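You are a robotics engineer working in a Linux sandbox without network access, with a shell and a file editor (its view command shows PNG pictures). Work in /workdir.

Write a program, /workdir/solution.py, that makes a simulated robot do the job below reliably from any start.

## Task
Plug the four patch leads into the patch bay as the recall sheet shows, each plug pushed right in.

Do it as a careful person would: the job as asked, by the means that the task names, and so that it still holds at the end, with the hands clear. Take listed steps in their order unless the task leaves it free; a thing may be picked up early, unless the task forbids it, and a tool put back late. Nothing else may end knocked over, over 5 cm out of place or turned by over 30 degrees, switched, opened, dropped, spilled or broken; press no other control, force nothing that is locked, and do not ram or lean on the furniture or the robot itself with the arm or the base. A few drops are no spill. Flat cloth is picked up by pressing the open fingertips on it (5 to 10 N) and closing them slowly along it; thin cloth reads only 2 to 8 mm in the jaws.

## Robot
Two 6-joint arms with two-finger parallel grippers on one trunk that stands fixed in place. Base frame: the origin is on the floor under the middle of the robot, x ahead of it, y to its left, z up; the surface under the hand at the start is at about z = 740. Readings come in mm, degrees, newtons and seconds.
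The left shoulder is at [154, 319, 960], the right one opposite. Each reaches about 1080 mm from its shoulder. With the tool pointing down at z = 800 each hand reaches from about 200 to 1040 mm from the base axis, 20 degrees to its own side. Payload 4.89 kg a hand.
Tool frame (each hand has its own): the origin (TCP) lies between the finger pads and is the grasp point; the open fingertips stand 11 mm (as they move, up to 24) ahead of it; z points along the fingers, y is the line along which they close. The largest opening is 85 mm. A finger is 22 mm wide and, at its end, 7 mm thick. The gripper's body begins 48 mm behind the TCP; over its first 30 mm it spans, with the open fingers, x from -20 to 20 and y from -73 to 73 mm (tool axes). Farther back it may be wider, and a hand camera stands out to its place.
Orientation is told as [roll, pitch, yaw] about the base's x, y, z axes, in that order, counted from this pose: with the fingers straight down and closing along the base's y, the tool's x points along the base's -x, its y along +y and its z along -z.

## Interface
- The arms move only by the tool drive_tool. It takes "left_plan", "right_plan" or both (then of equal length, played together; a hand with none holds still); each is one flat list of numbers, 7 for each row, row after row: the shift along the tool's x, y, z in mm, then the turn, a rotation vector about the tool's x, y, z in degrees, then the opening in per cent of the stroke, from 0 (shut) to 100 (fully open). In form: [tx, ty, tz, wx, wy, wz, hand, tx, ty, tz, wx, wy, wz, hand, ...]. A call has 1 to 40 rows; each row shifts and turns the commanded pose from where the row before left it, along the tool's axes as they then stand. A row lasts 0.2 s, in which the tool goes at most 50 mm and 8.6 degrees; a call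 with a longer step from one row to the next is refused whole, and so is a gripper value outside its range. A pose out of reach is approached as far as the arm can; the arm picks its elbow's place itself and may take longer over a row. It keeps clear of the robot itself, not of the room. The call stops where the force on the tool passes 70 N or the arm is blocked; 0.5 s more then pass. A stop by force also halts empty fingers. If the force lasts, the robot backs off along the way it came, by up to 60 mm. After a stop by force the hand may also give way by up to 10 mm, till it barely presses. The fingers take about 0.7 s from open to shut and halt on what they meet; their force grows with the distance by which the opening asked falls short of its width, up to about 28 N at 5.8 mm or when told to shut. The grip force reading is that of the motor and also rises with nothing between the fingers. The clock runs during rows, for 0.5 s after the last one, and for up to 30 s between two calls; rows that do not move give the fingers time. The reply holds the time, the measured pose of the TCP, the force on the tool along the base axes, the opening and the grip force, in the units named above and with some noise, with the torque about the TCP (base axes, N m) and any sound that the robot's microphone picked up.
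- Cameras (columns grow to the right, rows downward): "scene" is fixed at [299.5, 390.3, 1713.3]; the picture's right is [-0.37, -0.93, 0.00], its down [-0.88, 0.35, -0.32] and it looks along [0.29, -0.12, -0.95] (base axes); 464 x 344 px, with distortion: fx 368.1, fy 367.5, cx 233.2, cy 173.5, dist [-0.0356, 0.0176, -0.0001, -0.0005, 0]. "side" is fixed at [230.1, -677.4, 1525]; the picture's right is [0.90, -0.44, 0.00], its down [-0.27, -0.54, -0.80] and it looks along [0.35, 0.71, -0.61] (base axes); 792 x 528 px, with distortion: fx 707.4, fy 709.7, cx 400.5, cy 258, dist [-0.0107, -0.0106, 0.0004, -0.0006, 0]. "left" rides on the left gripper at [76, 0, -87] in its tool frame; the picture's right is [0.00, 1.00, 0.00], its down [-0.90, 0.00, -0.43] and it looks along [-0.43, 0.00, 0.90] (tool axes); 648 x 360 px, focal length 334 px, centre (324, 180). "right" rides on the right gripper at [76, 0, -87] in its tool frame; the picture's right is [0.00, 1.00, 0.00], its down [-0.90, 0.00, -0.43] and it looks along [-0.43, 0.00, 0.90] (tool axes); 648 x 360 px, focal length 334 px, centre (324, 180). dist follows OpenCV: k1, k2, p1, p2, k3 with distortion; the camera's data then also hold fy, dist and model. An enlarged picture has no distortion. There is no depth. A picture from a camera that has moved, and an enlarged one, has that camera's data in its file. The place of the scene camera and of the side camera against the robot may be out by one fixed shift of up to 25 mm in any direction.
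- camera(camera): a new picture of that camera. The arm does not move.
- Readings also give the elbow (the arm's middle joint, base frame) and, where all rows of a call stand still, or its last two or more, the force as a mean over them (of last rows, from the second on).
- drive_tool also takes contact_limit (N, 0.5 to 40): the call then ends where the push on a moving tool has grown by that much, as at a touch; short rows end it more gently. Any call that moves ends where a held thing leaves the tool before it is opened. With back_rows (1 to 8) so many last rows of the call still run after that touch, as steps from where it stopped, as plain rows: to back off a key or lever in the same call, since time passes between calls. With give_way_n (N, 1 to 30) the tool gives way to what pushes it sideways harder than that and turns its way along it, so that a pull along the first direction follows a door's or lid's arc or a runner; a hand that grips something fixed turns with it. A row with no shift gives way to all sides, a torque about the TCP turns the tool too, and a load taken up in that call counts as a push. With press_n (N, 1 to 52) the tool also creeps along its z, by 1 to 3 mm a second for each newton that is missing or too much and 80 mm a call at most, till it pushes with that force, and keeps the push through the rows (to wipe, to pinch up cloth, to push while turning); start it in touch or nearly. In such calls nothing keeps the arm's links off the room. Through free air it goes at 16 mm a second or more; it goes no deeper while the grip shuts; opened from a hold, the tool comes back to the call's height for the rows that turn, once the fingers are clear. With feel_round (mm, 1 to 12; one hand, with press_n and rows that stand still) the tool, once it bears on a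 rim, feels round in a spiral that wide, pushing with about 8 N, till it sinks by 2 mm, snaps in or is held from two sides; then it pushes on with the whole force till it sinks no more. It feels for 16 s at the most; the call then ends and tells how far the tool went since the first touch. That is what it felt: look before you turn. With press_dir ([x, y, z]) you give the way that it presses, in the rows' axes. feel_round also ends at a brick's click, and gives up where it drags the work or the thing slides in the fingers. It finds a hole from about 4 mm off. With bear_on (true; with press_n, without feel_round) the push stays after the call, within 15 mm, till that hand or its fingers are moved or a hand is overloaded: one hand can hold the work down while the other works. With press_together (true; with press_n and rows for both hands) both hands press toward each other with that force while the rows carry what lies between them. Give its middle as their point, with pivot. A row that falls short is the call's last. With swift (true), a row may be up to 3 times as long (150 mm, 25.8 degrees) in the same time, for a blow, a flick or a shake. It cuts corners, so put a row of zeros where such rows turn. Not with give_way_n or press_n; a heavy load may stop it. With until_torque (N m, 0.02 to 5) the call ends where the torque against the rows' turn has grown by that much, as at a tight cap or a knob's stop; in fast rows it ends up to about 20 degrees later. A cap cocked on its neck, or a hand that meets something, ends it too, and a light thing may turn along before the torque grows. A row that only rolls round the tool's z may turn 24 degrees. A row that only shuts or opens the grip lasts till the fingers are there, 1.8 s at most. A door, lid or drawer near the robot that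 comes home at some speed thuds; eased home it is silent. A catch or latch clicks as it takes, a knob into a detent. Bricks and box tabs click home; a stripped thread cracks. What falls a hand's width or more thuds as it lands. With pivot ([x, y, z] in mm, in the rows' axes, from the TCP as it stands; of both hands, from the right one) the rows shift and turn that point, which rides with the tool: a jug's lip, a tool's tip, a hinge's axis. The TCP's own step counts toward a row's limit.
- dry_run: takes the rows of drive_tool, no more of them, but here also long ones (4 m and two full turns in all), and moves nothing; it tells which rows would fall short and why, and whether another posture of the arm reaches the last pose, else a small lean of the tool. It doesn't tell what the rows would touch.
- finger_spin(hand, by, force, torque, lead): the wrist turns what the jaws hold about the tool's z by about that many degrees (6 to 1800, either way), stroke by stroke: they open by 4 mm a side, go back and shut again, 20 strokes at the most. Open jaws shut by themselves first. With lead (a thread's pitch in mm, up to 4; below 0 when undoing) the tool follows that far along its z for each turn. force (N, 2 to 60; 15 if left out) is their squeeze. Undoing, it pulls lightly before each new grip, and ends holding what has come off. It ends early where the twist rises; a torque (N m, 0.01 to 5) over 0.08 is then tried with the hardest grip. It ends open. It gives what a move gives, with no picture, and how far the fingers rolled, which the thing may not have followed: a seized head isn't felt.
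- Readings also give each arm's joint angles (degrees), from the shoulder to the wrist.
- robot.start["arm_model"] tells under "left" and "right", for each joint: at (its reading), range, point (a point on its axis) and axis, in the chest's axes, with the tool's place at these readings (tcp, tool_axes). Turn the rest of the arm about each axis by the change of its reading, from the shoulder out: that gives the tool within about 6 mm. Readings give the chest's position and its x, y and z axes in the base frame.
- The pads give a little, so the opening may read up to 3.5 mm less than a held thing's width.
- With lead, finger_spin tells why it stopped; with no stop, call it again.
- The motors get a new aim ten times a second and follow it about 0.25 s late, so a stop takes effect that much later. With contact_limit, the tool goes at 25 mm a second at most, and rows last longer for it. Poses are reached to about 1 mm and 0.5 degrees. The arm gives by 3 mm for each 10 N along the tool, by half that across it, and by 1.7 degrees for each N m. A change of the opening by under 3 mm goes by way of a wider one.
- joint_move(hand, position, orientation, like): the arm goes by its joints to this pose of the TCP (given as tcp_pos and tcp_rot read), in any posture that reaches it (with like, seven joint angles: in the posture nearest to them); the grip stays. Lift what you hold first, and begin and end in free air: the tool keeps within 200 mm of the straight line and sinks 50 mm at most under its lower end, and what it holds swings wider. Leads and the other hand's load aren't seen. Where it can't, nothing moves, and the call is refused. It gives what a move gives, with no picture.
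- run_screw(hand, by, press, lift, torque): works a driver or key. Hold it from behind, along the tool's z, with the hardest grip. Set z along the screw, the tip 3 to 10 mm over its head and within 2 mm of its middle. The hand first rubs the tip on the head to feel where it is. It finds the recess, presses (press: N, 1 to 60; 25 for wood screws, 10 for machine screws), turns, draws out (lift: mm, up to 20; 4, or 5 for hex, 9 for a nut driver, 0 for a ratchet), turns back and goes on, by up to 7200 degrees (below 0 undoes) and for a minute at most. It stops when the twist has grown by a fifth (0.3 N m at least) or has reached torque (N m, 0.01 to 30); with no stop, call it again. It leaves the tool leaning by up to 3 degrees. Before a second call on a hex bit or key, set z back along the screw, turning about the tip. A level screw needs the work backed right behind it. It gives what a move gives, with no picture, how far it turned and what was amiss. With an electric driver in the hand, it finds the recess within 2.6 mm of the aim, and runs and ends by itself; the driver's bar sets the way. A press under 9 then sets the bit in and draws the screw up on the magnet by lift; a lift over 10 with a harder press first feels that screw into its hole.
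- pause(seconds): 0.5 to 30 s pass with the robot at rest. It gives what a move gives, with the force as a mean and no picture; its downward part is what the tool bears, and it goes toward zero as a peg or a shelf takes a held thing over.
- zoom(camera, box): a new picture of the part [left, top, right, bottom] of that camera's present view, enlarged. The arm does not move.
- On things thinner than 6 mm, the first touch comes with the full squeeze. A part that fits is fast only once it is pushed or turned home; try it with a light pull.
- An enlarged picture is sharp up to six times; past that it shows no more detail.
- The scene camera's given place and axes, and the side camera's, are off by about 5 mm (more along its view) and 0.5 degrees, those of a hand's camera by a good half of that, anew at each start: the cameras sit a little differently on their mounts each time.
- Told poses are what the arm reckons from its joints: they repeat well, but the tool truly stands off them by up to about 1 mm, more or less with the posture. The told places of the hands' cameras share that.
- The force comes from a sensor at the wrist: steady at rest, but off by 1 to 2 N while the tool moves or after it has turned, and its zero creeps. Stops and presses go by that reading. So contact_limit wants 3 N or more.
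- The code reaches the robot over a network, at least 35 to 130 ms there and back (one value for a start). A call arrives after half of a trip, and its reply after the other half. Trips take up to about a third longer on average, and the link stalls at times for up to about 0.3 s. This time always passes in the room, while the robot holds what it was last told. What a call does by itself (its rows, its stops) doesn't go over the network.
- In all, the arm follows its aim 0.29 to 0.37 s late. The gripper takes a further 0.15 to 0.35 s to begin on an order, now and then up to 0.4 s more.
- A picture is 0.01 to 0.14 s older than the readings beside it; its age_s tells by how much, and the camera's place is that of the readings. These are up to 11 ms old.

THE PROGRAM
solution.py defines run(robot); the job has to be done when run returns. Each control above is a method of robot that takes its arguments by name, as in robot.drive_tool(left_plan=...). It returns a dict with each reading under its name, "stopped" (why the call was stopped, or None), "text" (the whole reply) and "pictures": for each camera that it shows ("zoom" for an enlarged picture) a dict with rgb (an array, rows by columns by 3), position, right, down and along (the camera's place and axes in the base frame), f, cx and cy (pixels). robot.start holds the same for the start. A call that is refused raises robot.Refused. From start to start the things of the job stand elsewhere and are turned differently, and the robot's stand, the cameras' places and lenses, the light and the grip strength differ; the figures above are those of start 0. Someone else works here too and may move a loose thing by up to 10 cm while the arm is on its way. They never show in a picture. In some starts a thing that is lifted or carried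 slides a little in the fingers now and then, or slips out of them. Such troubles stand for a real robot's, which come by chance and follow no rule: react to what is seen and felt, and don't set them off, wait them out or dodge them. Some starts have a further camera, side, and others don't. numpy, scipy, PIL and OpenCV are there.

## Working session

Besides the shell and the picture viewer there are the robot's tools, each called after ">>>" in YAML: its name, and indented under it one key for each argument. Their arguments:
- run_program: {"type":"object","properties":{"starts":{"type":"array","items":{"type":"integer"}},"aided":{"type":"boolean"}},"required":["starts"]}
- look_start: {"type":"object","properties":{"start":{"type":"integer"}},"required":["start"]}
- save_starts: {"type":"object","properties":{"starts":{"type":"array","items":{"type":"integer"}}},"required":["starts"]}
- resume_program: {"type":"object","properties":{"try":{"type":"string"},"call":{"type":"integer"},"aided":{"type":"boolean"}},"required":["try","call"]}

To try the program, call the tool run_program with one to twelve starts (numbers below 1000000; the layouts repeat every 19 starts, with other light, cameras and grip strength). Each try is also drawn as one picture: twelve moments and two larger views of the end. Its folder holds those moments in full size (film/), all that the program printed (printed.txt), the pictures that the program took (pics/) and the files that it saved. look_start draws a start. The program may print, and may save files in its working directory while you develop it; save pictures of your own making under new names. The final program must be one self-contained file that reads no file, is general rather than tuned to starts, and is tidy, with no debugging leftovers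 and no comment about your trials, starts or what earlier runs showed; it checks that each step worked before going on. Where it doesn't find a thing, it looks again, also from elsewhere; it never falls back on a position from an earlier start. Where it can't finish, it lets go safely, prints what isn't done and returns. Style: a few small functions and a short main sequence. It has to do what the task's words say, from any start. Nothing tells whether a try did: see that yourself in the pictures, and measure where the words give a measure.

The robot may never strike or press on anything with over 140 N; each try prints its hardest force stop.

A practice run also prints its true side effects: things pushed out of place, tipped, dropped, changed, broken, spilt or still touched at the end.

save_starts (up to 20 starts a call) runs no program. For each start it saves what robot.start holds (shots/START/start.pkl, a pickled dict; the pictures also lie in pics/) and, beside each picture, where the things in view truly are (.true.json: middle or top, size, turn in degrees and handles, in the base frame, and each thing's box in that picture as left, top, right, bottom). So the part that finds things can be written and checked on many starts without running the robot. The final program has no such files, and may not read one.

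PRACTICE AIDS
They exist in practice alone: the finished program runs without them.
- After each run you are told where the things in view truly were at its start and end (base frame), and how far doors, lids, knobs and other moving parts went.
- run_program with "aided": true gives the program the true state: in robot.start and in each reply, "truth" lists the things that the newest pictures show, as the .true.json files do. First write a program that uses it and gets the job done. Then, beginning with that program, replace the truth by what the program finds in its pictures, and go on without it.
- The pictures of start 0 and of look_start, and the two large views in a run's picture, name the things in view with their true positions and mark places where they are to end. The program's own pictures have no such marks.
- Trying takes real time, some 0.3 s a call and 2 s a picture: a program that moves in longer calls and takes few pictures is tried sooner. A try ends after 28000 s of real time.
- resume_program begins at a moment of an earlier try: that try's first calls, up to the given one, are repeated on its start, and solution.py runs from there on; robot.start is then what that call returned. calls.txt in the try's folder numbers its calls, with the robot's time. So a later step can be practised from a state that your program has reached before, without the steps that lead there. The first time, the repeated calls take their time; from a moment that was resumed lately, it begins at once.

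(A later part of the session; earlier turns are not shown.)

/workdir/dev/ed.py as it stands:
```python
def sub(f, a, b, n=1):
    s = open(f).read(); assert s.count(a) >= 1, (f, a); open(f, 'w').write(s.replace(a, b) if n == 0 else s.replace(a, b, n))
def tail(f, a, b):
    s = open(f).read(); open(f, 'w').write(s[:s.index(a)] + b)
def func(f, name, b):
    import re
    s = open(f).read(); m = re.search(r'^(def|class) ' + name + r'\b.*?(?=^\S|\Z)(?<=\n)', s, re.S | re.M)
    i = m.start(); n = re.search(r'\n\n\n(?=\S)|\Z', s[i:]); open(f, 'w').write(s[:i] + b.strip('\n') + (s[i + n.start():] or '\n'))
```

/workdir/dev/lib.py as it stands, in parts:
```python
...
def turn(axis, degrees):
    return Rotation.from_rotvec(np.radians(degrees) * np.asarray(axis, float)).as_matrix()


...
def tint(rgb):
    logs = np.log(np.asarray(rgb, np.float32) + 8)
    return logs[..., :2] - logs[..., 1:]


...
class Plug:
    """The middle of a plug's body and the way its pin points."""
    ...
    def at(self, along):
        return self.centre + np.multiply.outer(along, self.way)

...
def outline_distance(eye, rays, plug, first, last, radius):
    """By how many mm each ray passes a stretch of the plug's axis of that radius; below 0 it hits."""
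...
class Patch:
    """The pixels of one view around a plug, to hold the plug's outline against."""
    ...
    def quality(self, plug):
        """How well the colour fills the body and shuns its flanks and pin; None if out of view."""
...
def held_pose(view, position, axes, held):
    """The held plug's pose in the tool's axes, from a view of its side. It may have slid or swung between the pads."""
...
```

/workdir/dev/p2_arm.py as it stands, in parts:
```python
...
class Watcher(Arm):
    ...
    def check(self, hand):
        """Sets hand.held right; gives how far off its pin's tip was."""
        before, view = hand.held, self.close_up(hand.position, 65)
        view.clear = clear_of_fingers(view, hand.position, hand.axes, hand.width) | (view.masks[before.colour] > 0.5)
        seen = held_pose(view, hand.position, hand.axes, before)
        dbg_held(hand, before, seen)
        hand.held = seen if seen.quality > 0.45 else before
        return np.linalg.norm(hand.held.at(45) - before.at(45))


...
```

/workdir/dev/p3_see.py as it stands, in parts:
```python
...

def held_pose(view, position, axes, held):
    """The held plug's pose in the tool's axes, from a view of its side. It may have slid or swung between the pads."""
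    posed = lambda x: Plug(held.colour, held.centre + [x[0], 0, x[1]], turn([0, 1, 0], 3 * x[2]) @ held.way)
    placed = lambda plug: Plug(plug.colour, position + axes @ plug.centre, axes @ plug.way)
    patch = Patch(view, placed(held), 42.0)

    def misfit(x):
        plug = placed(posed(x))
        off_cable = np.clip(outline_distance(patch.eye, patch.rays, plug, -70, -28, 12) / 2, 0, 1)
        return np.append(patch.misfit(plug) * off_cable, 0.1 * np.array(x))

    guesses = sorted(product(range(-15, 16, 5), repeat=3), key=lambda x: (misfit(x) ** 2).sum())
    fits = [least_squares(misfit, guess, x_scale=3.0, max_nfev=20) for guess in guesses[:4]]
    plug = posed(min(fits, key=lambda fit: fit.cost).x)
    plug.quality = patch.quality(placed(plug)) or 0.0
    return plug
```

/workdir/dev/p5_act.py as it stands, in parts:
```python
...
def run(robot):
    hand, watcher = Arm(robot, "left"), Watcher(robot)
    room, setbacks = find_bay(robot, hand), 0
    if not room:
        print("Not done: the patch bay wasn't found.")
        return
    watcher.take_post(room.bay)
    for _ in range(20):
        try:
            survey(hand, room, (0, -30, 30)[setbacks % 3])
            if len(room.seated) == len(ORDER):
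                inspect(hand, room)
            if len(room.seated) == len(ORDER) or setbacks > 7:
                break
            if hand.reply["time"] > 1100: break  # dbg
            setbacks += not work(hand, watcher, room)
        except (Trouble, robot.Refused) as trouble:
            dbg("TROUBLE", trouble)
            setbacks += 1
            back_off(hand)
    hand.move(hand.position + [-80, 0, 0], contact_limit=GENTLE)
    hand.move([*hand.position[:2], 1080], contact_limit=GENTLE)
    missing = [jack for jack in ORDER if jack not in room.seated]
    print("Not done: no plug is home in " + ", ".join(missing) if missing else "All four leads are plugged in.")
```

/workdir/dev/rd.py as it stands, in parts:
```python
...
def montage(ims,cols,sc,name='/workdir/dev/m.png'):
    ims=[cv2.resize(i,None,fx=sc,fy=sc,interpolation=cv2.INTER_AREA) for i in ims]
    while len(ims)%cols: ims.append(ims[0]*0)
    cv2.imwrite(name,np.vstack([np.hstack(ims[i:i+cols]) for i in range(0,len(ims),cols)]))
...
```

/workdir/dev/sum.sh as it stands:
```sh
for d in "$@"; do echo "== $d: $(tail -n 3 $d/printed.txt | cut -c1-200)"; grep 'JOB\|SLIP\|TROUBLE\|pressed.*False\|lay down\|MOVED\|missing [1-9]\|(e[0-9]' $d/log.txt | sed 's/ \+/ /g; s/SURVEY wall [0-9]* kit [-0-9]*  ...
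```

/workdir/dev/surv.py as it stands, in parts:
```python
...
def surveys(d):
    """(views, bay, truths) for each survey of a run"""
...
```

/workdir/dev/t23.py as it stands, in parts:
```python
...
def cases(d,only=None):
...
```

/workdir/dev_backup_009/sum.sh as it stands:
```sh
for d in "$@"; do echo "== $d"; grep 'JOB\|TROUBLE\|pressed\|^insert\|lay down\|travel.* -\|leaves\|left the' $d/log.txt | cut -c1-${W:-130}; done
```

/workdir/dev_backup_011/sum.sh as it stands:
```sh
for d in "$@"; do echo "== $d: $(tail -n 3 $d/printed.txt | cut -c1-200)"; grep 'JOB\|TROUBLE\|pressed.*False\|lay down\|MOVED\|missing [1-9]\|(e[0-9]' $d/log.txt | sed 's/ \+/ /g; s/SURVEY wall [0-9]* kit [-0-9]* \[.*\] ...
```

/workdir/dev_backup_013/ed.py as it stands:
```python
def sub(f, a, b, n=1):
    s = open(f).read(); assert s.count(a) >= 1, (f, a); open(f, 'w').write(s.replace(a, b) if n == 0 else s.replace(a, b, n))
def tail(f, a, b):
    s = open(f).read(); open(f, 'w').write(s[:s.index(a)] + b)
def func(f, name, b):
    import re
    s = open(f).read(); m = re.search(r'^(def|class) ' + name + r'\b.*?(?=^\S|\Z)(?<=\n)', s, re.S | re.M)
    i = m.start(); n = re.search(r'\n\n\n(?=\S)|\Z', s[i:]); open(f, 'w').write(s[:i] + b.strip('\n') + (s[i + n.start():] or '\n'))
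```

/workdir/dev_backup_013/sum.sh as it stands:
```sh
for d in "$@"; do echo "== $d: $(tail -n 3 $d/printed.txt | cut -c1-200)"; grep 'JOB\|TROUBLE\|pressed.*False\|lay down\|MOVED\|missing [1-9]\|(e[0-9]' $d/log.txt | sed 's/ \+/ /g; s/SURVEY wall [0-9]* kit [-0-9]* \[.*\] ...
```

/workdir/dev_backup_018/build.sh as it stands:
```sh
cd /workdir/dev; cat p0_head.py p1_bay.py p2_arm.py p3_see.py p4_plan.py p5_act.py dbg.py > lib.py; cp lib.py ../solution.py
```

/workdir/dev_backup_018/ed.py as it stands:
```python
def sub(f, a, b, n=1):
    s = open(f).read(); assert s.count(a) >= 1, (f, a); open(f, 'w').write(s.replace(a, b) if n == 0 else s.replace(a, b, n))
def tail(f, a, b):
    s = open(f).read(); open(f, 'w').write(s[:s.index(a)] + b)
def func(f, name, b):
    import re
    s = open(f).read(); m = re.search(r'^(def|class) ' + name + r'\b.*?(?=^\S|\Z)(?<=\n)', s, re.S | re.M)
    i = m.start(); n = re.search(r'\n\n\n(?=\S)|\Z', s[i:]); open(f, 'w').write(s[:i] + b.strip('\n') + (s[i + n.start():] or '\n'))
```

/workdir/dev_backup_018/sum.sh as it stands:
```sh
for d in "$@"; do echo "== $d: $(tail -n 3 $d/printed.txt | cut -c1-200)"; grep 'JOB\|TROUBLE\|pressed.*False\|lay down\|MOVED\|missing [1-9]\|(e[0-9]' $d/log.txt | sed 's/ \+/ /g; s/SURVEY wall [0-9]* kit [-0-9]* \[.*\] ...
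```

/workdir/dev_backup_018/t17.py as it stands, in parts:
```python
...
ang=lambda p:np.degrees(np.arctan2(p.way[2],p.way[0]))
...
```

```bash
cd /workdir/dev; cat > t25.py <<'E'
from t23 import *
import pickle,os
from multiprocessing import Pool
def variant(view, position, axes, held, mode):
    posed = lambda x: Plug(held.colour, held.centre + [x[0], 0, x[1]], turn([0, 1, 0], 3 * x[2]) @ held.way)
    placed = lambda plug: Plug(plug.colour, position + axes @ plug.centre, axes @ plug.way)
    own=view.masks[held.colour]>0.5
    view.clear=view.fingers|own
    if mode[0]=='open':
        k=round(mode[1]*view.focal[0]/np.linalg.norm(position-view.position))
        thick=cv2.morphologyEx(np.uint8(own|(view.fingers==0)),cv2.MORPH_OPEN,cv2.getStructuringElement(cv2.MORPH_ELLIPSE,(k,k)))
        view.clear=np.where(own,thick,view.fingers)
    patch = Patch(view, placed(held), 42.0)
    def misfit(x):
        plug = placed(posed(x))
        off = np.clip(outline_distance(patch.eye, patch.rays, plug, -70, -28, mode[1]) / 2, 0, 1) if mode[0]=='zone' else 1
        return np.append(patch.misfit(plug) * off, mode[2] * np.array(x))
    guesses = sorted(product(range(-15, 16, 5), repeat=3), key=lambda x: (misfit(x) ** 2).sum())
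    fits = [least_squares(misfit, guess, x_scale=3.0, max_nfev=20) for guess in guesses[:3]+[(0,0,0)]]
    plug = posed(min(fits, key=lambda fit: fit.cost).x)
    plug.quality = patch.quality(placed(plug)) or 0.0
    return plug
MODES=eval(os.environ['M'])
def one(d):
    out=[]
    for c in cases(d):
        if c['over'] or c['t'] is None: continue
        row=[]
        for m in MODES:
            s=variant(c['v'],c['pos'],c['A'],c['held'],m) if m else held_pose(c['v'],c['pos'],c['A'],c['held']); t,h=c['t'],c['held']; tw=np.cross([0,1,0],h.way); e=t.at(44.5)-s.at(44.5)
            row.append([ang(t)-ang(s),e@tw,e@h.way,s.quality*10])
        out.append((d[-7:],c['n'],np.array(row)))
    return out
if __name__=='__main__':
    with Pool(2) as P: O=sum(P.map(one,sys.argv[1:]),[])
    for d,n,r in O:
        if np.abs(r[:,1:3]).max()>3 or r[:,3].min()<5: print(d,n,*r)
    A=np.array([r for _,_,r in O]); print(len(A)); print(A.mean(0)); print(A.std(0))
E
OMP_NUM_THREADS=1 M="[('zone',4,0.1),('open',7,0.1),('open',7,0.3)]" python3 t25.py ../runs/02[01]*
```

```text
_start1 39 [ 2.1 -3.  -2.5  9.8] [ 1.7 -2.7 -2.1  9.8] [ 1.6 -2.5 -0.6  9.4]
_start9 30 [-13.1  21.9 -20.7  -0.2] [ 1.4 -1.5 -0.   8.5] [ 1.4 -1.5 -0.   8.5]
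start10 12 [ 0.7 -2.6 -0.9  6.9] [11.1 -9.8  9.1  7.8] [-0.4 -1.5 -1.1  6.5]
start12 28 [-13.5  20.2 -18.6   1.9] [ 0.6 -1.3  0.3  8.1] [ 0.4 -1.2  0.4  8.1]
start13 20 [-1.3  1.5 -0.8  4.9] [ 10.2 -10.4   9.9   6.4] [ 3.3 -3.6  6.7  5.8]
start13 26 [-0.5  0.5 -0.1  5.1] [ 10.6 -10.7  10.9   6.2] [ 3.1 -3.2  7.3  4.2]
79
[[-0.1  0.2 -1.2  8. ]
 [ 0.4 -0.6 -0.2  8.1]
 [ 0.  -0.3 -0.3  8. ]]
[[2.3 3.6 3.1 1.6]
 [2.2 2.3 2.1 1.2]
 [1.  1.3 1.3 1.3]]
```

```bash
cd /workdir/dev; python3 - <<'E'
from ed import *
sub('t25.py',"    patch = Patch(view, placed(held), 42.0)\n","""    if mode[0]=='warm':
        view.clear=view.clear|((tint(cv2.GaussianBlur(view.rgb,(0,0),1))-view.white).sum(-1)>0.45)
    patch = Patch(view, placed(held), mode[3])
""")
E
OMP_NUM_THREADS=1 M="[('none',0,0.2,30),('warm',0,0.2,42),('warm',0,0.2,30)]" python3 t25.py ../runs/02[01]*
```

```text
start13 20 [-1.3  1.2 -0.3  5. ] [-1.8  2.  -0.6  5.1] [-1.5  1.5 -0.4  5. ]
79
[[-0.  -0.2 -0.4  8.2]
 [-0.1 -0.1 -0.5  8.1]
 [-0.  -0.2 -0.5  8.1]]
[[0.8 1.2 0.6 1.1]
 [0.9 1.2 0.6 1.1]
 [0.8 1.2 0.6 1.1]]
```

```bash
cd /workdir/dev; python3 - <<'E'
from ed import *
func('p3_see.py','held_pose','''
def held_pose(view, position, axes, held):
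    """The held plug's pose in the tool's axes, from a view of its side. It may have slid or swung between the pads."""
    posed = lambda x: Plug(held.colour, held.centre + [x[0], 0, x[1]], turn([0, 1, 0], 3 * x[2]) @ held.way)
    placed = lambda plug: Plug(plug.colour, position + axes @ plug.centre, axes @ plug.way)
    patch = Patch(view, placed(held), 30.0)
    misfit = lambda x: np.append(patch.misfit(placed(posed(x))), 0.2 * np.array(x))
    guesses = sorted(product(range(-15, 16, 5), repeat=3), key=lambda x: (misfit(x) ** 2).sum())
    fits = [least_squares(misfit, guess, x_scale=3.0, max_nfev=20) for guess in guesses[:3] + [(0, 0, 0)]]
    plug = posed(min(fits, key=lambda fit: fit.cost).x)
    plug.quality = patch.quality(placed(plug)) or 0.0
    return plug
''')
sub('p2_arm.py','seen.quality > 0.45','seen.quality > 0.35')
sub('p5_act.py','hand.reply["time"] > 1100','hand.reply["time"] > 1400')
E
sh build.sh; python3 -c "import lib"
```

```text
(no output)
```

>>> run_program:
  starts: [5,7,14,18,6]
  aided: true

```text
start 5: the program ran to its end; ended at 1500 s after 528 calls; force stops 0; side effects: none; picture: runs/022_start5/film.png
truly, at the start (base frame, mm): red patch lead middle [664.0, 267.0, 745.0]; red plug middle [551.0, 294.0, 747.0], turned -29.0 degrees; red plug middle [571.0, 332.0, 747.0], turned -1.0 degrees; yellow patch lead middle [813.0, 480.0, 744.0]; yellow plug middle [722.0, 408.0, 747.0], turned -91.0 degrees; yellow plug middle [701.0, 451.0, 747.0], turned 131.0 degrees; blue patch lead middle [625.0, 310.0, 744.0]; blue plug middle [637.0, 196.0, 747.0], turned 136.0 degrees; blue plug middle [588.0, 200.0, 748.0], turned -135.0 degrees; green patch lead middle [506.0, 124.0, 744.0]; green plug middle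 [570.0, 29.0, 747.0], turned -25.0 degrees; green plug middle [526.0, 11.0, 747.0], turned -26.0 degrees; slider cap middle [590.0, -100.0, 747.0], turned -90.0 degrees; thumb nut middle [525.0, -100.0, 747.0], turned 90.0 degrees; thumb nut middle [590.0, -155.0, 747.0], turned 90.0 degrees; oscillator module middle [720.0, -100.0, 763.0], turned -90.0 degrees
truly, at the end (base frame, mm): red patch lead middle [499.0, 8.0, 755.0]; red plug middle [498.0, 85.0, 747.0], turned -57.0 degrees; red plug middle [515.0, 18.0, 753.0], turned 93.0 degrees; yellow patch lead middle [714.0, 119.0, 891.0]; yellow plug middle [717.0, 43.0, 796.0], turned 70.0 degrees; yellow plug middle [652.0, 143.0, 796.0], turned 17.0 degrees; blue patch lead middle [715.0, 123.0, 877.0]; blue plug middle [657.0, 86.0, 796.0], turned 81.0 degrees; blue plug middle [682.0, 121.0, 796.0], turned 61.0 degrees; green patch lead middle [686.0, 119.0, 853.0]; green plug middle [743.0, 79.0, 796.0], turned 60.0 degrees; green plug middle [628.0, 29.0, 762.0], turned 32.0 degrees; knob middle [590.0, -210.0, 748.0], turned -90.0 degrees; envelope module middle [720.0, -185.0, 763.0], turned -90.0 degrees; thumb nut middle [590.0, -155.0, 747.0], turned 90.0 degrees; thumb nut middle [525.0, -210.0, 747.0], turned 90.0 degrees
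Not done: no plug is home in MIC, COMP, ECHO

start 7: the program ran to its end; ended at 1103 s after 403 calls; force stops 0; side effects: none; picture: runs/022_start7/film.png
truly, at the start (base frame, mm): red patch lead middle [794.0, 392.0, 745.0]; red plug middle [694.0, 335.0, 747.0], turned -35.0 degrees; red plug middle [678.0, 381.0, 747.0], turned -76.0 degrees; yellow patch lead middle [973.0, 524.0, 744.0]; yellow plug middle [877.0, 460.0, 747.0], turned -104.0 degrees; yellow plug middle [860.0, 504.0, 747.0], turned 130.0 degrees; blue patch lead middle [753.0, 335.0, 748.0]; blue plug middle [787.0, 229.0, 747.0], turned 24.0 degrees; blue plug middle [748.0, 228.0, 749.0], turned 9.0 degrees; green patch lead middle [658.0, 169.0, 744.0]; green plug middle [701.0, 61.0, 747.0], turned -38.0 degrees; green plug middle [653.0, 54.0, 747.0], turned -38.0 degrees; thumb nut middle [675.0, -50.0, 747.0], turned 90.0 degrees; knob middle [675.0, -105.0, 748.0], turned -90.0 degrees; thumb nut middle [675.0, -160.0, 747.0], turned 90.0 degrees; slider cap middle [740.0, -50.0, 747.0], turned -90.0 degrees
truly, at the end (base frame, mm): red patch lead middle [911.0, 246.0, 842.0]; red plug middle [929.0, 289.0, 796.0], turned 172.0 degrees; red plug middle [885.0, 253.0, 796.0], turned -149.0 degrees; yellow patch lead middle [948.0, 188.0, 884.0]; yellow plug middle [884.0, 142.0, 796.0], turned 39.0 degrees; yellow plug middle [929.0, 252.0, 796.0], turned -27.0 degrees; blue patch lead middle [947.0, 229.0, 850.0]; blue plug middle [884.0, 215.0, 796.0], turned 46.0 degrees; blue plug middle [929.0, 215.0, 796.0], turned -153.0 degrees; green patch lead middle [936.0, 221.0, 893.0]; green plug middle [928.0, 141.0, 796.0], turned 5.0 degrees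; green plug middle [885.0, 289.0, 796.0], turned -28.0 degrees; envelope module middle [870.0, -135.0, 763.0], turned -90.0 degrees; knob middle [740.0, -160.0, 748.0], turned -90.0 degrees; thumb nut middle [740.0, -105.0, 747.0], turned 90.0 degrees; synth case middle [870.0, -315.0, 770.0], turned -90.0 degrees
All four leads are plugged in.

start 14: the program ran to its end; ended at 1037 s after 397 calls; force stops 0; side effects: pb red lead a on the floor; pb red lead b on the floor; picture: runs/022_start14/film.png
truly, at the start (base frame, mm): red patch lead middle [794.0, 302.0, 744.0]; red plug middle [681.0, 275.0, 747.0], turned -114.0 degrees; red plug middle [680.0, 323.0, 747.0], turned -129.0 degrees; yellow patch lead middle [740.0, 487.0, 744.0]; yellow plug middle [661.0, 402.0, 747.0], turned -82.0 degrees; yellow plug middle [634.0, 441.0, 747.0], turned 140.0 degrees; blue patch lead middle [693.0, 223.0, 754.0]; blue plug middle [679.0, 165.0, 747.0], turned 149.0 degrees; blue plug middle [641.0, 194.0, 747.0], turned -83.0 degrees; green patch lead middle [638.0, 115.0, 744.0]; green plug middle [670.0, 5.0, 747.0], turned -25.0 degrees; green plug middle [625.0, 22.0, 747.0], turned 170.0 degrees; thumb nut middle [575.0, -100.0, 747.0], turned 90.0 degrees; slider cap middle [640.0, -100.0, 747.0], turned -90.0 degrees; knob middle [575.0, -155.0, 748.0], turned -90.0 degrees; thumb nut middle [640.0, -155.0, 747.0], turned 90.0 degrees
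truly, at the end (base frame, mm): red patch lead middle [432.0, 88.0, 6.0]; red plug middle [568.0, 98.0, 7.0], turned -77.0 degrees; red plug middle [453.0, 220.0, 7.0], turned 173.0 degrees; yellow patch lead middle [764.0, 150.0, 898.0]; yellow plug middle [738.0, 90.0, 796.0], turned 7.0 degrees; yellow plug middle [732.0, 209.0, 796.0], turned -8.0 degrees; blue patch lead middle [709.0, 163.0, 861.0]; blue plug middle [708.0, 157.0, 796.0], turned 125.0 degrees; blue plug middle [747.0, 175.0, 801.0], turned 26.0 degrees; green patch lead middle [731.0, 178.0, 826.0]; green plug middle [778.0, 108.0, 796.0], turned 22.0 degrees; green plug middle [640.0, 122.0, 762.0], turned -22.0 degrees; synth case middle [770.0, -365.0, 770.0], turned -90.0 degrees; knob middle [640.0, -210.0, 748.0], turned -90.0 degrees; envelope module middle [770.0, -185.0, 763.0], turned -90.0 degrees; power board middle [635.0, -365.0, 747.0], turned -88.0 degrees
Not done: no plug is home in MIC, COMP, ECHO

start 18: the program ran to its end; ended at 792 s after 301 calls; force stops 0; side effects: none; picture: runs/022_start18/film.png
truly, at the start (base frame, mm): red patch lead middle [856.0, 317.0, 744.0]; red plug middle [743.0, 293.0, 748.0], turned -125.0 degrees; red plug middle [743.0, 342.0, 748.0], turned 169.0 degrees; yellow patch lead middle [846.0, 404.0, 744.0]; yellow plug middle [732.0, 392.0, 747.0], turned -129.0 degrees; yellow plug middle [737.0, 440.0, 747.0], turned 101.0 degrees; blue patch lead middle [770.0, 225.0, 744.0]; blue plug middle [792.0, 114.0, 747.0], turned -161.0 degrees; blue plug middle [744.0, 115.0, 747.0], turned -21.0 degrees; green patch lead middle [695.0, 301.0, 744.0]; green plug middle [688.0, 186.0, 747.0], turned -137.0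 degrees; green plug middle [642.0, 199.0, 747.0], turned -54.0 degrees; thumb nut middle [675.0, -100.0, 747.0], turned 90.0 degrees; knob middle [675.0, -155.0, 748.0], turned -90.0 degrees; thumb nut middle [675.0, -210.0, 747.0], turned 90.0 degrees; slider cap middle [740.0, -100.0, 747.0], turned -90.0 degrees
truly, at the end (base frame, mm): red patch lead middle [912.0, 158.0, 899.0]; red plug middle [864.0, 156.0, 796.0], turned -9.0 degrees; red plug middle [906.0, 195.0, 796.0], turned 2.0 degrees; yellow patch lead middle [916.0, 97.0, 898.0]; yellow plug middle [869.0, 45.0, 796.0], turned 22.0 degrees; yellow plug middle [907.0, 158.0, 796.0], turned -22.0 degrees; blue patch lead middle [920.0, 110.0, 892.0]; blue plug middle [866.0, 119.0, 796.0], turned 34.0 degrees; blue plug middle [909.0, 122.0, 796.0], turned 10.0 degrees; green patch lead middle [906.0, 123.0, 898.0]; green plug middle [913.0, 48.0, 796.0], turned 0.0 degrees; green plug middle [862.0, 193.0, 796.0], turned -49.0 degrees; synth case middle [870.0, -365.0, 770.0], turned -90.0 degrees; knob middle [740.0, -210.0, 748.0], turned -90.0 degrees; power board middle [735.0, -365.0, 747.0], turned -88.0 degrees; envelope module middle [870.0, -185.0, 763.0], turned -90.0 degrees
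All four leads are plugged in.

start 6: the program ran to its end; ended at 712 s after 267 calls; force stops 0; side effects: none; picture: runs/022_start6/film.png
truly, at the start (base frame, mm): red patch lead middle [704.0, 468.0, 745.0]; red plug middle [608.0, 401.0, 747.0], turned 114.0 degrees; red plug middle [594.0, 444.0, 747.0], turned 118.0 degrees; yellow patch lead middle [688.0, 524.0, 745.0]; yellow plug middle [579.0, 507.0, 747.0], turned -73.0 degrees; yellow plug middle [572.0, 544.0, 747.0], turned -92.0 degrees; blue patch lead middle [637.0, 286.0, 744.0]; blue plug middle [644.0, 172.0, 747.0], turned -153.0 degrees; blue plug middle [597.0, 179.0, 747.0], turned -42.0 degrees; green patch lead middle [565.0, 262.0, 744.0]; green plug middle [550.0, 148.0, 747.0], turned -67.0 degrees; green plug middle [505.0, 164.0, 747.0], turned -75.0 degrees; thumb nut middle [525.0, 0.0, 747.0], turned 90.0 degrees; slider cap middle [590.0, 0.0, 747.0], turned -90.0 degrees; knob middle [525.0, -55.0, 748.0], turned -90.0 degrees; thumb nut middle [590.0, -55.0, 747.0], turned 90.0 degrees
truly, at the end (base frame, mm): red patch lead middle [814.0, 278.0, 875.0]; red plug middle [800.0, 318.0, 796.0], turned 156.0 degrees; red plug middle [748.0, 295.0, 796.0], turned 153.0 degrees; yellow patch lead middle [754.0, 241.0, 840.0]; yellow plug middle [716.0, 188.0, 796.0], turned 60.0 degrees; yellow plug middle [789.0, 282.0, 796.0], turned -43.0 degrees; blue patch lead middle [787.0, 209.0, 870.0]; blue plug middle [737.0, 259.0, 796.0], turned -3.0 degrees; blue plug middle [779.0, 247.0, 796.0], turned -25.0 degrees; green patch lead middle [791.0, 240.0, 868.0]; green plug middle [758.0, 176.0, 796.0], turned -14.0 degrees; green plug middle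 [758.0, 330.0, 796.0], turned -52.0 degrees; envelope module middle [720.0, -85.0, 763.0], turned -90.0 degrees; knob middle [590.0, -110.0, 748.0], turned -90.0 degrees; synth case middle [720.0, -265.0, 770.0], turned -90.0 degrees; thumb nut middle [590.0, -55.0, 747.0], turned 90.0 degrees
All four leads are plugged in.
```

```bash
cd /workdir/dev; W=100 sh sum.sh ../runs/022*
```

```text
== ../runs/022_start14: Not done: no plug is home in MIC, COMP, ECHO
JOB KEYS <blue [649.5 203.7 747. ] [-63. -78. -0.] q0.95> (22, -15, 0, 6.3) True False 5.9
pressed [-0.9 -0.3 5.8] False
JOB push home KEYS [-97.9 -20.4 -0. ] 0.0
JOB CH 1 <blue [787.7 115.8 803.2] [-80. 41. -44.] q0.86> (45, 0, -25, 8.5) True False 6.1
TROUBLE the plug was lost on its way
  seen r96 r96 y97 b91 g100 g100 missing 1
JOB CH 1 <blue [780.1 113.5 801.7] [-90. 28. -33.] q0.91> (45, 30, 0, 8.5) True False 8.6
TROUBLE the plug was lost on its way
JOB CH 1 <blue [772.6 95.3 805.5] [-82. -19. -54.] q0.98> (22, 0, 0, 8.5) True False 3.4
SLIP 35 az 12 pitch -12.2 tip 9.4 2.4 q0.75 | err 1.4 -1.2 0.1 y -0.8
lay down at <blue [680.2 146.8 767.9] [-78. -16. -60.] q1.00>
JOB CH 1 <blue [736.3 122.4 769.8] [-39. 70. -60.] q1.00> (55, 0, 0, 14.0) False True 11.2
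lay down at <blue [680.2 146.8 767.9] [-78. -16. -60.] q1.00>
BAY MOVED [800.9 131.1 789.9] 11.77237295705381 -> [728.2 166. 790. ] 24.151596983815214
JOB CH 1 <blue [686.6 144.3 805.3] [-83. 12. -54.] q0.99> (22, 0, -25, 8.5) True False 1.4
pressed [-1.8 -0.7 11.7] False
  seen r97 r82 y91 y90 g100 missing 1
JOB push home CH 1 [-91.2 -40.9 -0. ] 0.0
JOB AMP <green [673.2 15.7 747. ] [-31. -95. 0.] q1.00> (35, -30, 0, 6.3) True False 3.9
JOB BASS <yellow [645.6 448.1 747. ] [-84. -54. -0.] q0.94> (210, 0, -8, 4.0) False False 9.7
lay down at <yellow [595.9 56.1 747. ] [ 0. -100. 0.] q1.00>
JOB BASS <yellow [600.8 64.1 747. ] [ 16. -99. 0.] q0.97> (55, 0, 0, 6.3) True False 2.4
JOB CH 3 <yellow [642.2 175. 768. ] [-74. 36. -57.] q0.93> (45, 0, -45, 8.5) True False 3.3
JOB MIC <red [694.2 316.9 747. ] [-99. -16. 0.] q0.97> (45, 0, 0, 14.0) False True 8.2
lay down at <red [595.9 56.1 747. ] [ 0. -100. 0.] q1.00>
  seen g99 missing 2
  seen g99 missing 2
  seen r72(e99) g99 missing 1
JOB MIC <red [762.1 -82. 770.6] [-93. -27. -24.] q0.72> (-30, 0, 25, 14.0) False True 10.3
TROUBLE the plug didn't come up with the fingers
  seen g100 missing 2
  seen g100 missing 2
  seen r80(e99) g99 missing 1
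JOB MIC <red [762.5 -82.9 768.2] [-98. -17. -11.] q0.80> (45, 0, -25, 14.0) False True 11.4
TROUBLE the plug didn't come up with the fingers
  seen g99 missing 2
== ../runs/022_start18: All four leads are plugged in.
JOB KEYS <blue [744.9 125.4 747. ] [ -0. -100. -0.] q0.95> (45, 0, 0, 6.3) True False 0.9
JOB CH 1 <blue [811.9 74.4 769.3] [-79. 9. -61.] q1.00> (35, 0, -8, 8.5) True False 0.6
JOB AMP <green [690.7 195.9 747. ] [-27. -96. -0.] q1.00> (45, 0, 0, 6.3) True False 0.8
JOB BASS <yellow [749.8 437.2 747. ] [-99. 13. -0.] q0.95> (35, -15, 0, 6.3) True False 3.9
SLIP 36 az -28 pitch -1.0 tip 0.3 5.1 q0.99 | err 0.1 -0.7 -0.7 y -1.3
JOB CH 3 <yellow [810.1 163.5 768.1] [-55. 61. -58.] q0.90> (45, 15, -25, 6.3) True False 3.2
JOB MIC <red [758.4 352.5 747. ] [-99. 11. 0.] q0.97> (35, 0, 0, 6.3) True False 5.6
TROUBLE something lies in the way to the plug
JOB MIC <red [758.6 352.5 747. ] [-99. 14. -0.] q0.95> (35, -30, 0, 6.3) True False 6.2
TROUBLE the plug didn't come up with the fingers
JOB MIC <red [762.3 360.8 747. ] [-98. 18. -0.] q0.93> (35, 15, 0, 6.3) True False 9.0
JOB COMP <red [774.5 121.4 762.8] [-86. 22. -46.] q0.99> (45, 0, -25, 8.5) True False 1.9
JOB ECHO <green [783.2 93.9 759.2] [-80. -49. -35.] q1.00> (22, 0, 8, 8.5) True False 1.0
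pressed [-0.2 0.4 3. ] False
JOB push home ECHO [-99.9 -5. -0. ] 0.467259553773065
== ../runs/022_start5: Not done: no plug is home in MIC, COMP, ECHO
JOB KEYS <blue [588.8 209.1 747. ] [-10. -99. 0.] q0.97> (35, 0, 0, 6.3) True False 1.1
JOB CH 1 <blue [663.4 118.5 769.5] [-74. 27. -61.] q1.00> (35, 0, -8, 8.5) True False 0.9
JOB AMP <green [567.3 35.7 747. ] [ 37. -93. 0.] q1.00> (45, 0, 0, 6.3) True False 0.8
JOB BASS <yellow [710.8 454.9 747. ] [-90. -43. -0.] q0.93> (-30, 0, -8, 4.0) False False 7.0
lay down at <yellow [537.1 117.7 747. ] [ 0. -100. 0.] q1.00>
JOB BASS <yellow [541.5 123.8 747. ] [ 17. -98. 0.] q0.99> (55, 0, 0, 6.3) True False 1.2
JOB CH 3 <yellow [670.2 220.9 768.8] [-65. 47. -60.] q0.97> (45, 0, -25, 8.5) True False 1.4
SLIP 49 az -3 pitch -8.9 tip 5.8 1.3 q0.90 | err -1.2 0.1 -0.7 y -0.6
JOB MIC <red [588.6 341.3 747. ] [-85. 53. -0.] q0.98> (45, 30, 0, 6.3) True False 2.4
TROUBLE the hand was stopped on its way
BAY MOVED [739.6 166.9 790.5] -3.0229961429626986 -> [719.3 156.5 790. ] 11.413418804951482
JOB MIC <red [513.9 305.3 747. ] [-96. -30. -0.] q0.98> (45, 0, 0, 6.3) True False 0.8
TROUBLE the hand was stopped on its way
BAY MOVED [719.3 156.5 790. ] 11.413418804951482 -> [700.8 146.6 790. ] 23.476196273983003
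JOB MIC <red [461. 301. 747.] [-100. -2. 0.] q0.99> (45, 0, 0, 6.3) True False 1.6
SLIP 68 az 24 pitch 29.4 tip -21.4 7.0 q0.49 | err -117.9 42.2 -56.7 y -0.4
SLIP 69 az -6 pitch 36.8 tip -20.5 14.8 q0.56 | err -153.3 21.1 -85.3 y -0.2
SLIP 70 az -157 pitch 26.2 tip -20.1 11.9 q0.35 
lay down at <red [537.1 67.7 747. ] [ 0. -100. 0.] q1.00>
BAY MOVED [700.8 146.6 790. ] 23.476196273983003 -> [683.1 136.2 790. ] 34.504224406855016
JOB MIC <red [552.2 70.3 747. ] [-96. -29. -0.] q0.99> (45, 0, 8, 14.0) False True 10.4
lay down at <red [537.1 267.7 747. ] [ 0. 100. 0.] q1.00>
BAY MOVED [683.1 136.2 790. ] 34.504224406855016 -> [670.3 102.3 790. ] 55.304094607838934
JOB MIC <red [545.1 263.6 747. ] [-10. 99. 0.] q0.97> (22, 0, 0, 6.3) True False 2.3
SLIP 80 az 26 pitch -5.1 tip 6.0 3.1 q0.88 
pressed [ 0.5 0.2 10.7] False
  seen g100 missing 1
JOB push home MIC [-56.9 -82.2 -0. ] 0.0011782993769789308
  seen g99 missing 1
JOB MIC <red [618. 163.2 805.5] [ -0. -0. -100.] q1.00> (45, 0, 0, 8.5) True False 0.4
  seen g100 missing 1
JOB MIC <red [620.6 162.8 805.5] [ -0. -0. -100.] q1.00> (45, 0, 45, 8.5) True False 0.6
SLIP 102 az 45 pitch -3.5 tip 6.8 -0.5 q0.72 
  seen g99 missing 1
JOB MIC <red [620.6 162.8 805.5] [ -0. -0. -100.] q1.00> (35, 0, -25, 8.5) True False 0.5
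  seen g100 missing 1
JOB MIC <red [620.6 162.8 805.5] [ -0. -0. -100.] q1.00> (55, 0, 70, 8.5) True False 0.6
pressed [ 0.1 -0.6 9.4] False
  seen g99 missing 1
JOB push home MIC [-56.9 -82.2 -0. ] 0.0059411395196096
  seen g99 missing 1
JOB MIC <red [620.6 162.8 805.5] [ -0. -0. -100.] q1.00> (55, 0, -45, 8.5) True False 0.9
  seen r72(e8) g100 missing 0
JOB MIC <red [620.6 162.8 805.5] [ -0. -0. -100.] q1.00> (55, 0, 100, 8.5) True False 1.5
SLIP 140 az 45 pitch -6.2 tip 0.7 9.5 q0.83 
TROUBLE no entry
TROUBLE the plug was lost on its way
== ../runs/022_start6: All four leads are plugged in.
JOB KEYS <blue [597.6 188.3 747. ] [-14. -99. -0.] q0.97> (45, 0, 0, 6.3) True False 0.9
JOB CH 1 <blue [674. 237.7 769.5] [-58. 53. -61.] q1.00> (45, 0, -25, 8.5) True False 0.7
JOB AMP <green [552.8 156.8 747. ] [-33. -95. 0.] q1.00> (55, 0, 0, 6.3) True False 1.0
JOB BASS <yellow [584. 542.5 747. ] [-100. 3. -0.] q0.94> (22, -15, 0, 6.3) True False 5.3
  seen r97 r77(e6) y97 g99 missing 0
JOB CH 3 <yellow [614.3 385.5 758.7] [-53. 77. -36.] q0.97> (45, 0, -8, 6.3) True False 1.6
JOB MIC <red [605.8 356.9 747. ] [-54. 84. -0.] q0.95> (45, 0, 0, 14.0) False True 7.5
lay down at <red [552.9 351.5 747. ] [ 0. 100. 0.] q1.00>
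JOB MIC <red [609.2 111.5 747. ] [ 82. -57. -0.] q0.98> (45, 0, 0, 6.3) True False 0.8
JOB COMP <red [710.1 394. 757.3] [ -9. 94. -33.] q0.99> (45, 0, -45, 8.5) True False 0.7
JOB ECHO <green [682.2 270.7 769.8] [-78. 4. -62.] q0.99> (35, 0, 8, 8.5) True False 0.9
== ../runs/022_start7: All four leads are plugged in.
JOB KEYS <blue [748.6 240.2 747. ] [-16. -99. 0.] q0.99> (45, 0, 0, 6.3) True False 3.0
SLIP 12 az -1 pitch -5.6 tip 5.0 2.5 q0.77 | err 0.4 -0.3 -2.0 y 0.0
pressed [-1.1 -0.5 2.2] False
JOB push home KEYS [-100. 1. -0.] 0.0
JOB push home KEYS [-100. 1. -0.] 0.0
JOB KEYS <blue [927.8 215.3 808. ] [ -0. -0. -100.] q1.00> (45, 0, 8, 8.5) False False 0.1
lay down at <blue [720.8 165.5 747. ] [ 0. -100. 0.] q1.00>
JOB KEYS <blue [724.3 175.7 760.5] [ -5. -91. -40.] q0.99> (45, 0, 8, 8.5) True False 0.3
JOB CH 1 <blue [828.1 199. 768.9] [-78. -17. -60.] q0.99> (45, 0, 8, 8.5) True False 0.4
JOB AMP <green [697.7 73.5 747. ] [ 15. -99. 0.] q1.00> (45, 0, 0, 6.3) True False 0.8
JOB BASS <yellow [871.1 509.3 747. ] [-94. -33. -0.] q0.88> (-30, 0, -8, 4.0) False False 7.3
lay down at <yellow [700.8 165.5 747. ] [ 0. -100. 0.] q1.00>
JOB BASS <yellow [704.7 169.8 747. ] [ 19. -98. 0.] q0.99> (45, 0, 0, 6.3) True False 1.0
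SLIP 65 az -31 pitch -1.0 tip 1.5 4.9 q0.98 | err -0.6 -0.3 -2.6 y -0.7
  seen r94 y94 g100 missing 1
JOB CH 3 <yellow [819.7 249.1 767.1] [-64. 54. -55.] q0.94> (22, 0, -8, 8.5) True False 3.6
pressed [-1.8 -0.7 2.3] False
JOB push home CH 3 [-100. 1. -0.] 0.0
JOB MIC <red [819.7 249.7 747. ] [-29. -96. -0.] q0.98> (45, 0, 8, 7.0) False True 10.1
lay down at <red [720.8 115.5 747. ] [ 0. -100. 0.] q1.00>
JOB MIC <red [767.8 147.9 747. ] [ 99. -16. 0.] q0.99> (45, -15, 0, 6.3) True False 1.7
JOB COMP <red [750. 292.9 752.2] [-97. 12. -21.] q0.99> (45, 0, 0, 8.5) True False 0.1
JOB ECHO <green [827.9 184.2 768.5] [-76. -27. -59.] q1.00> (35, 0, 8, 8.5) True False 0.5
```

```bash
cd /workdir/dev; grep -n 'SURVEY\|^JOB' ../runs/022_start5/log.txt | cut -c1-60 | head -24; python3 - <<'E'
from surv import *
R,bay,white,S=surveys('../runs/022_start5'); print(S[:11])
ims=[]
for n in (1,2,3,4):
    ims.append(cv2.imread(R[n-1]['file']))
for k in (6,7):
    im=cv2.imread(R[S[k][2]-1]['file']); ims.append(cv2.resize(im[40:280,110:542],(648,360),interpolation=cv2.INTER_CUBIC))
montage(ims,2,1.0)
E
```

```text
34:SURVEY wall 576 kit -22 [] [] r97 r97 y93 y92 b99 b97 g10
38:JOB KEYS <blue [588.8 209.1 747. ] [-10. -99.   0.] q0.97
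81:SURVEY wall 576 kit -22 ['KEYS'] [] r99 r98 y94 y92 b100 
84:JOB CH 1 <blue [663.4 118.5 769.5] [-74.  27. -61.] q1.00
125:SURVEY wall 576 kit -22 ['CH 1', 'KEYS'] [] r99 r98 y91 
129:JOB AMP <green [567.3  35.7 747. ] [ 37. -93.   0.] q1.0
172:SURVEY wall 576 kit -22 ['AMP', 'CH 1', 'KEYS'] [] r98 r
176:JOB BASS <yellow [710.8 454.9 747. ] [-90. -43.  -0.] q0
209:SURVEY wall 576 kit -22 ['AMP', 'CH 1', 'KEYS'] [] r97 r
213:JOB BASS <yellow [541.5 123.8 747. ] [ 17. -98.   0.] q0
256:SURVEY wall 576 kit -22 ['AMP', 'BASS', 'CH 1', 'KEYS'] 
259:JOB CH 3 <yellow [670.2 220.9 768.8] [-65.  47. -60.] q0
306:SURVEY wall 576 kit -22 ['AMP', 'BASS', 'CH 1', 'CH 3', 
310:JOB MIC <red [588.6 341.3 747. ] [-85.  53.  -0.] q0.98>
345:SURVEY wall 576 kit -22 ['AMP', 'BASS', 'CH 1', 'CH 3', 
349:JOB MIC <red [513.9 305.3 747. ] [-96. -30.  -0.] q0.98>
384:SURVEY wall 576 kit -22 ['AMP', 'BASS', 'CH 1', 'CH 3', 
388:JOB MIC <red [461. 301. 747.] [-100.   -2.    0.] q0.99>
445:SURVEY wall 576 kit -22 ['AMP', 'BASS', 'CH 1', 'CH 3', 
449:JOB MIC <red [552.2  70.3 747. ] [-96. -29.  -0.] q0.99>
481:SURVEY wall 576 kit -22 ['AMP', 'BASS', 'CH 1', 'CH 3', 
485:JOB MIC <red [545.1 263.6 747. ] [-10.  99.   0.] q0.97>
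537:SURVEY wall 576 kit -22 ['AMP', 'BASS', 'CH 1', 'CH 3', 
539:JOB push home MIC [-56.9 -82.2  -0. ] 0.0011782993769789
[[7, 8, 9, 10], [15, 16, 17, 18], [23, 24, 25, 26], [31, 32, 33, 34], [36, 37, 38, 39], [44, 45, 46, 47], [53, 54, 55, 56], [58, 59, 60, 61], [63, 64, 65, 66], [71, 72, 73, 74], [75, 76, 77, 78]]
```

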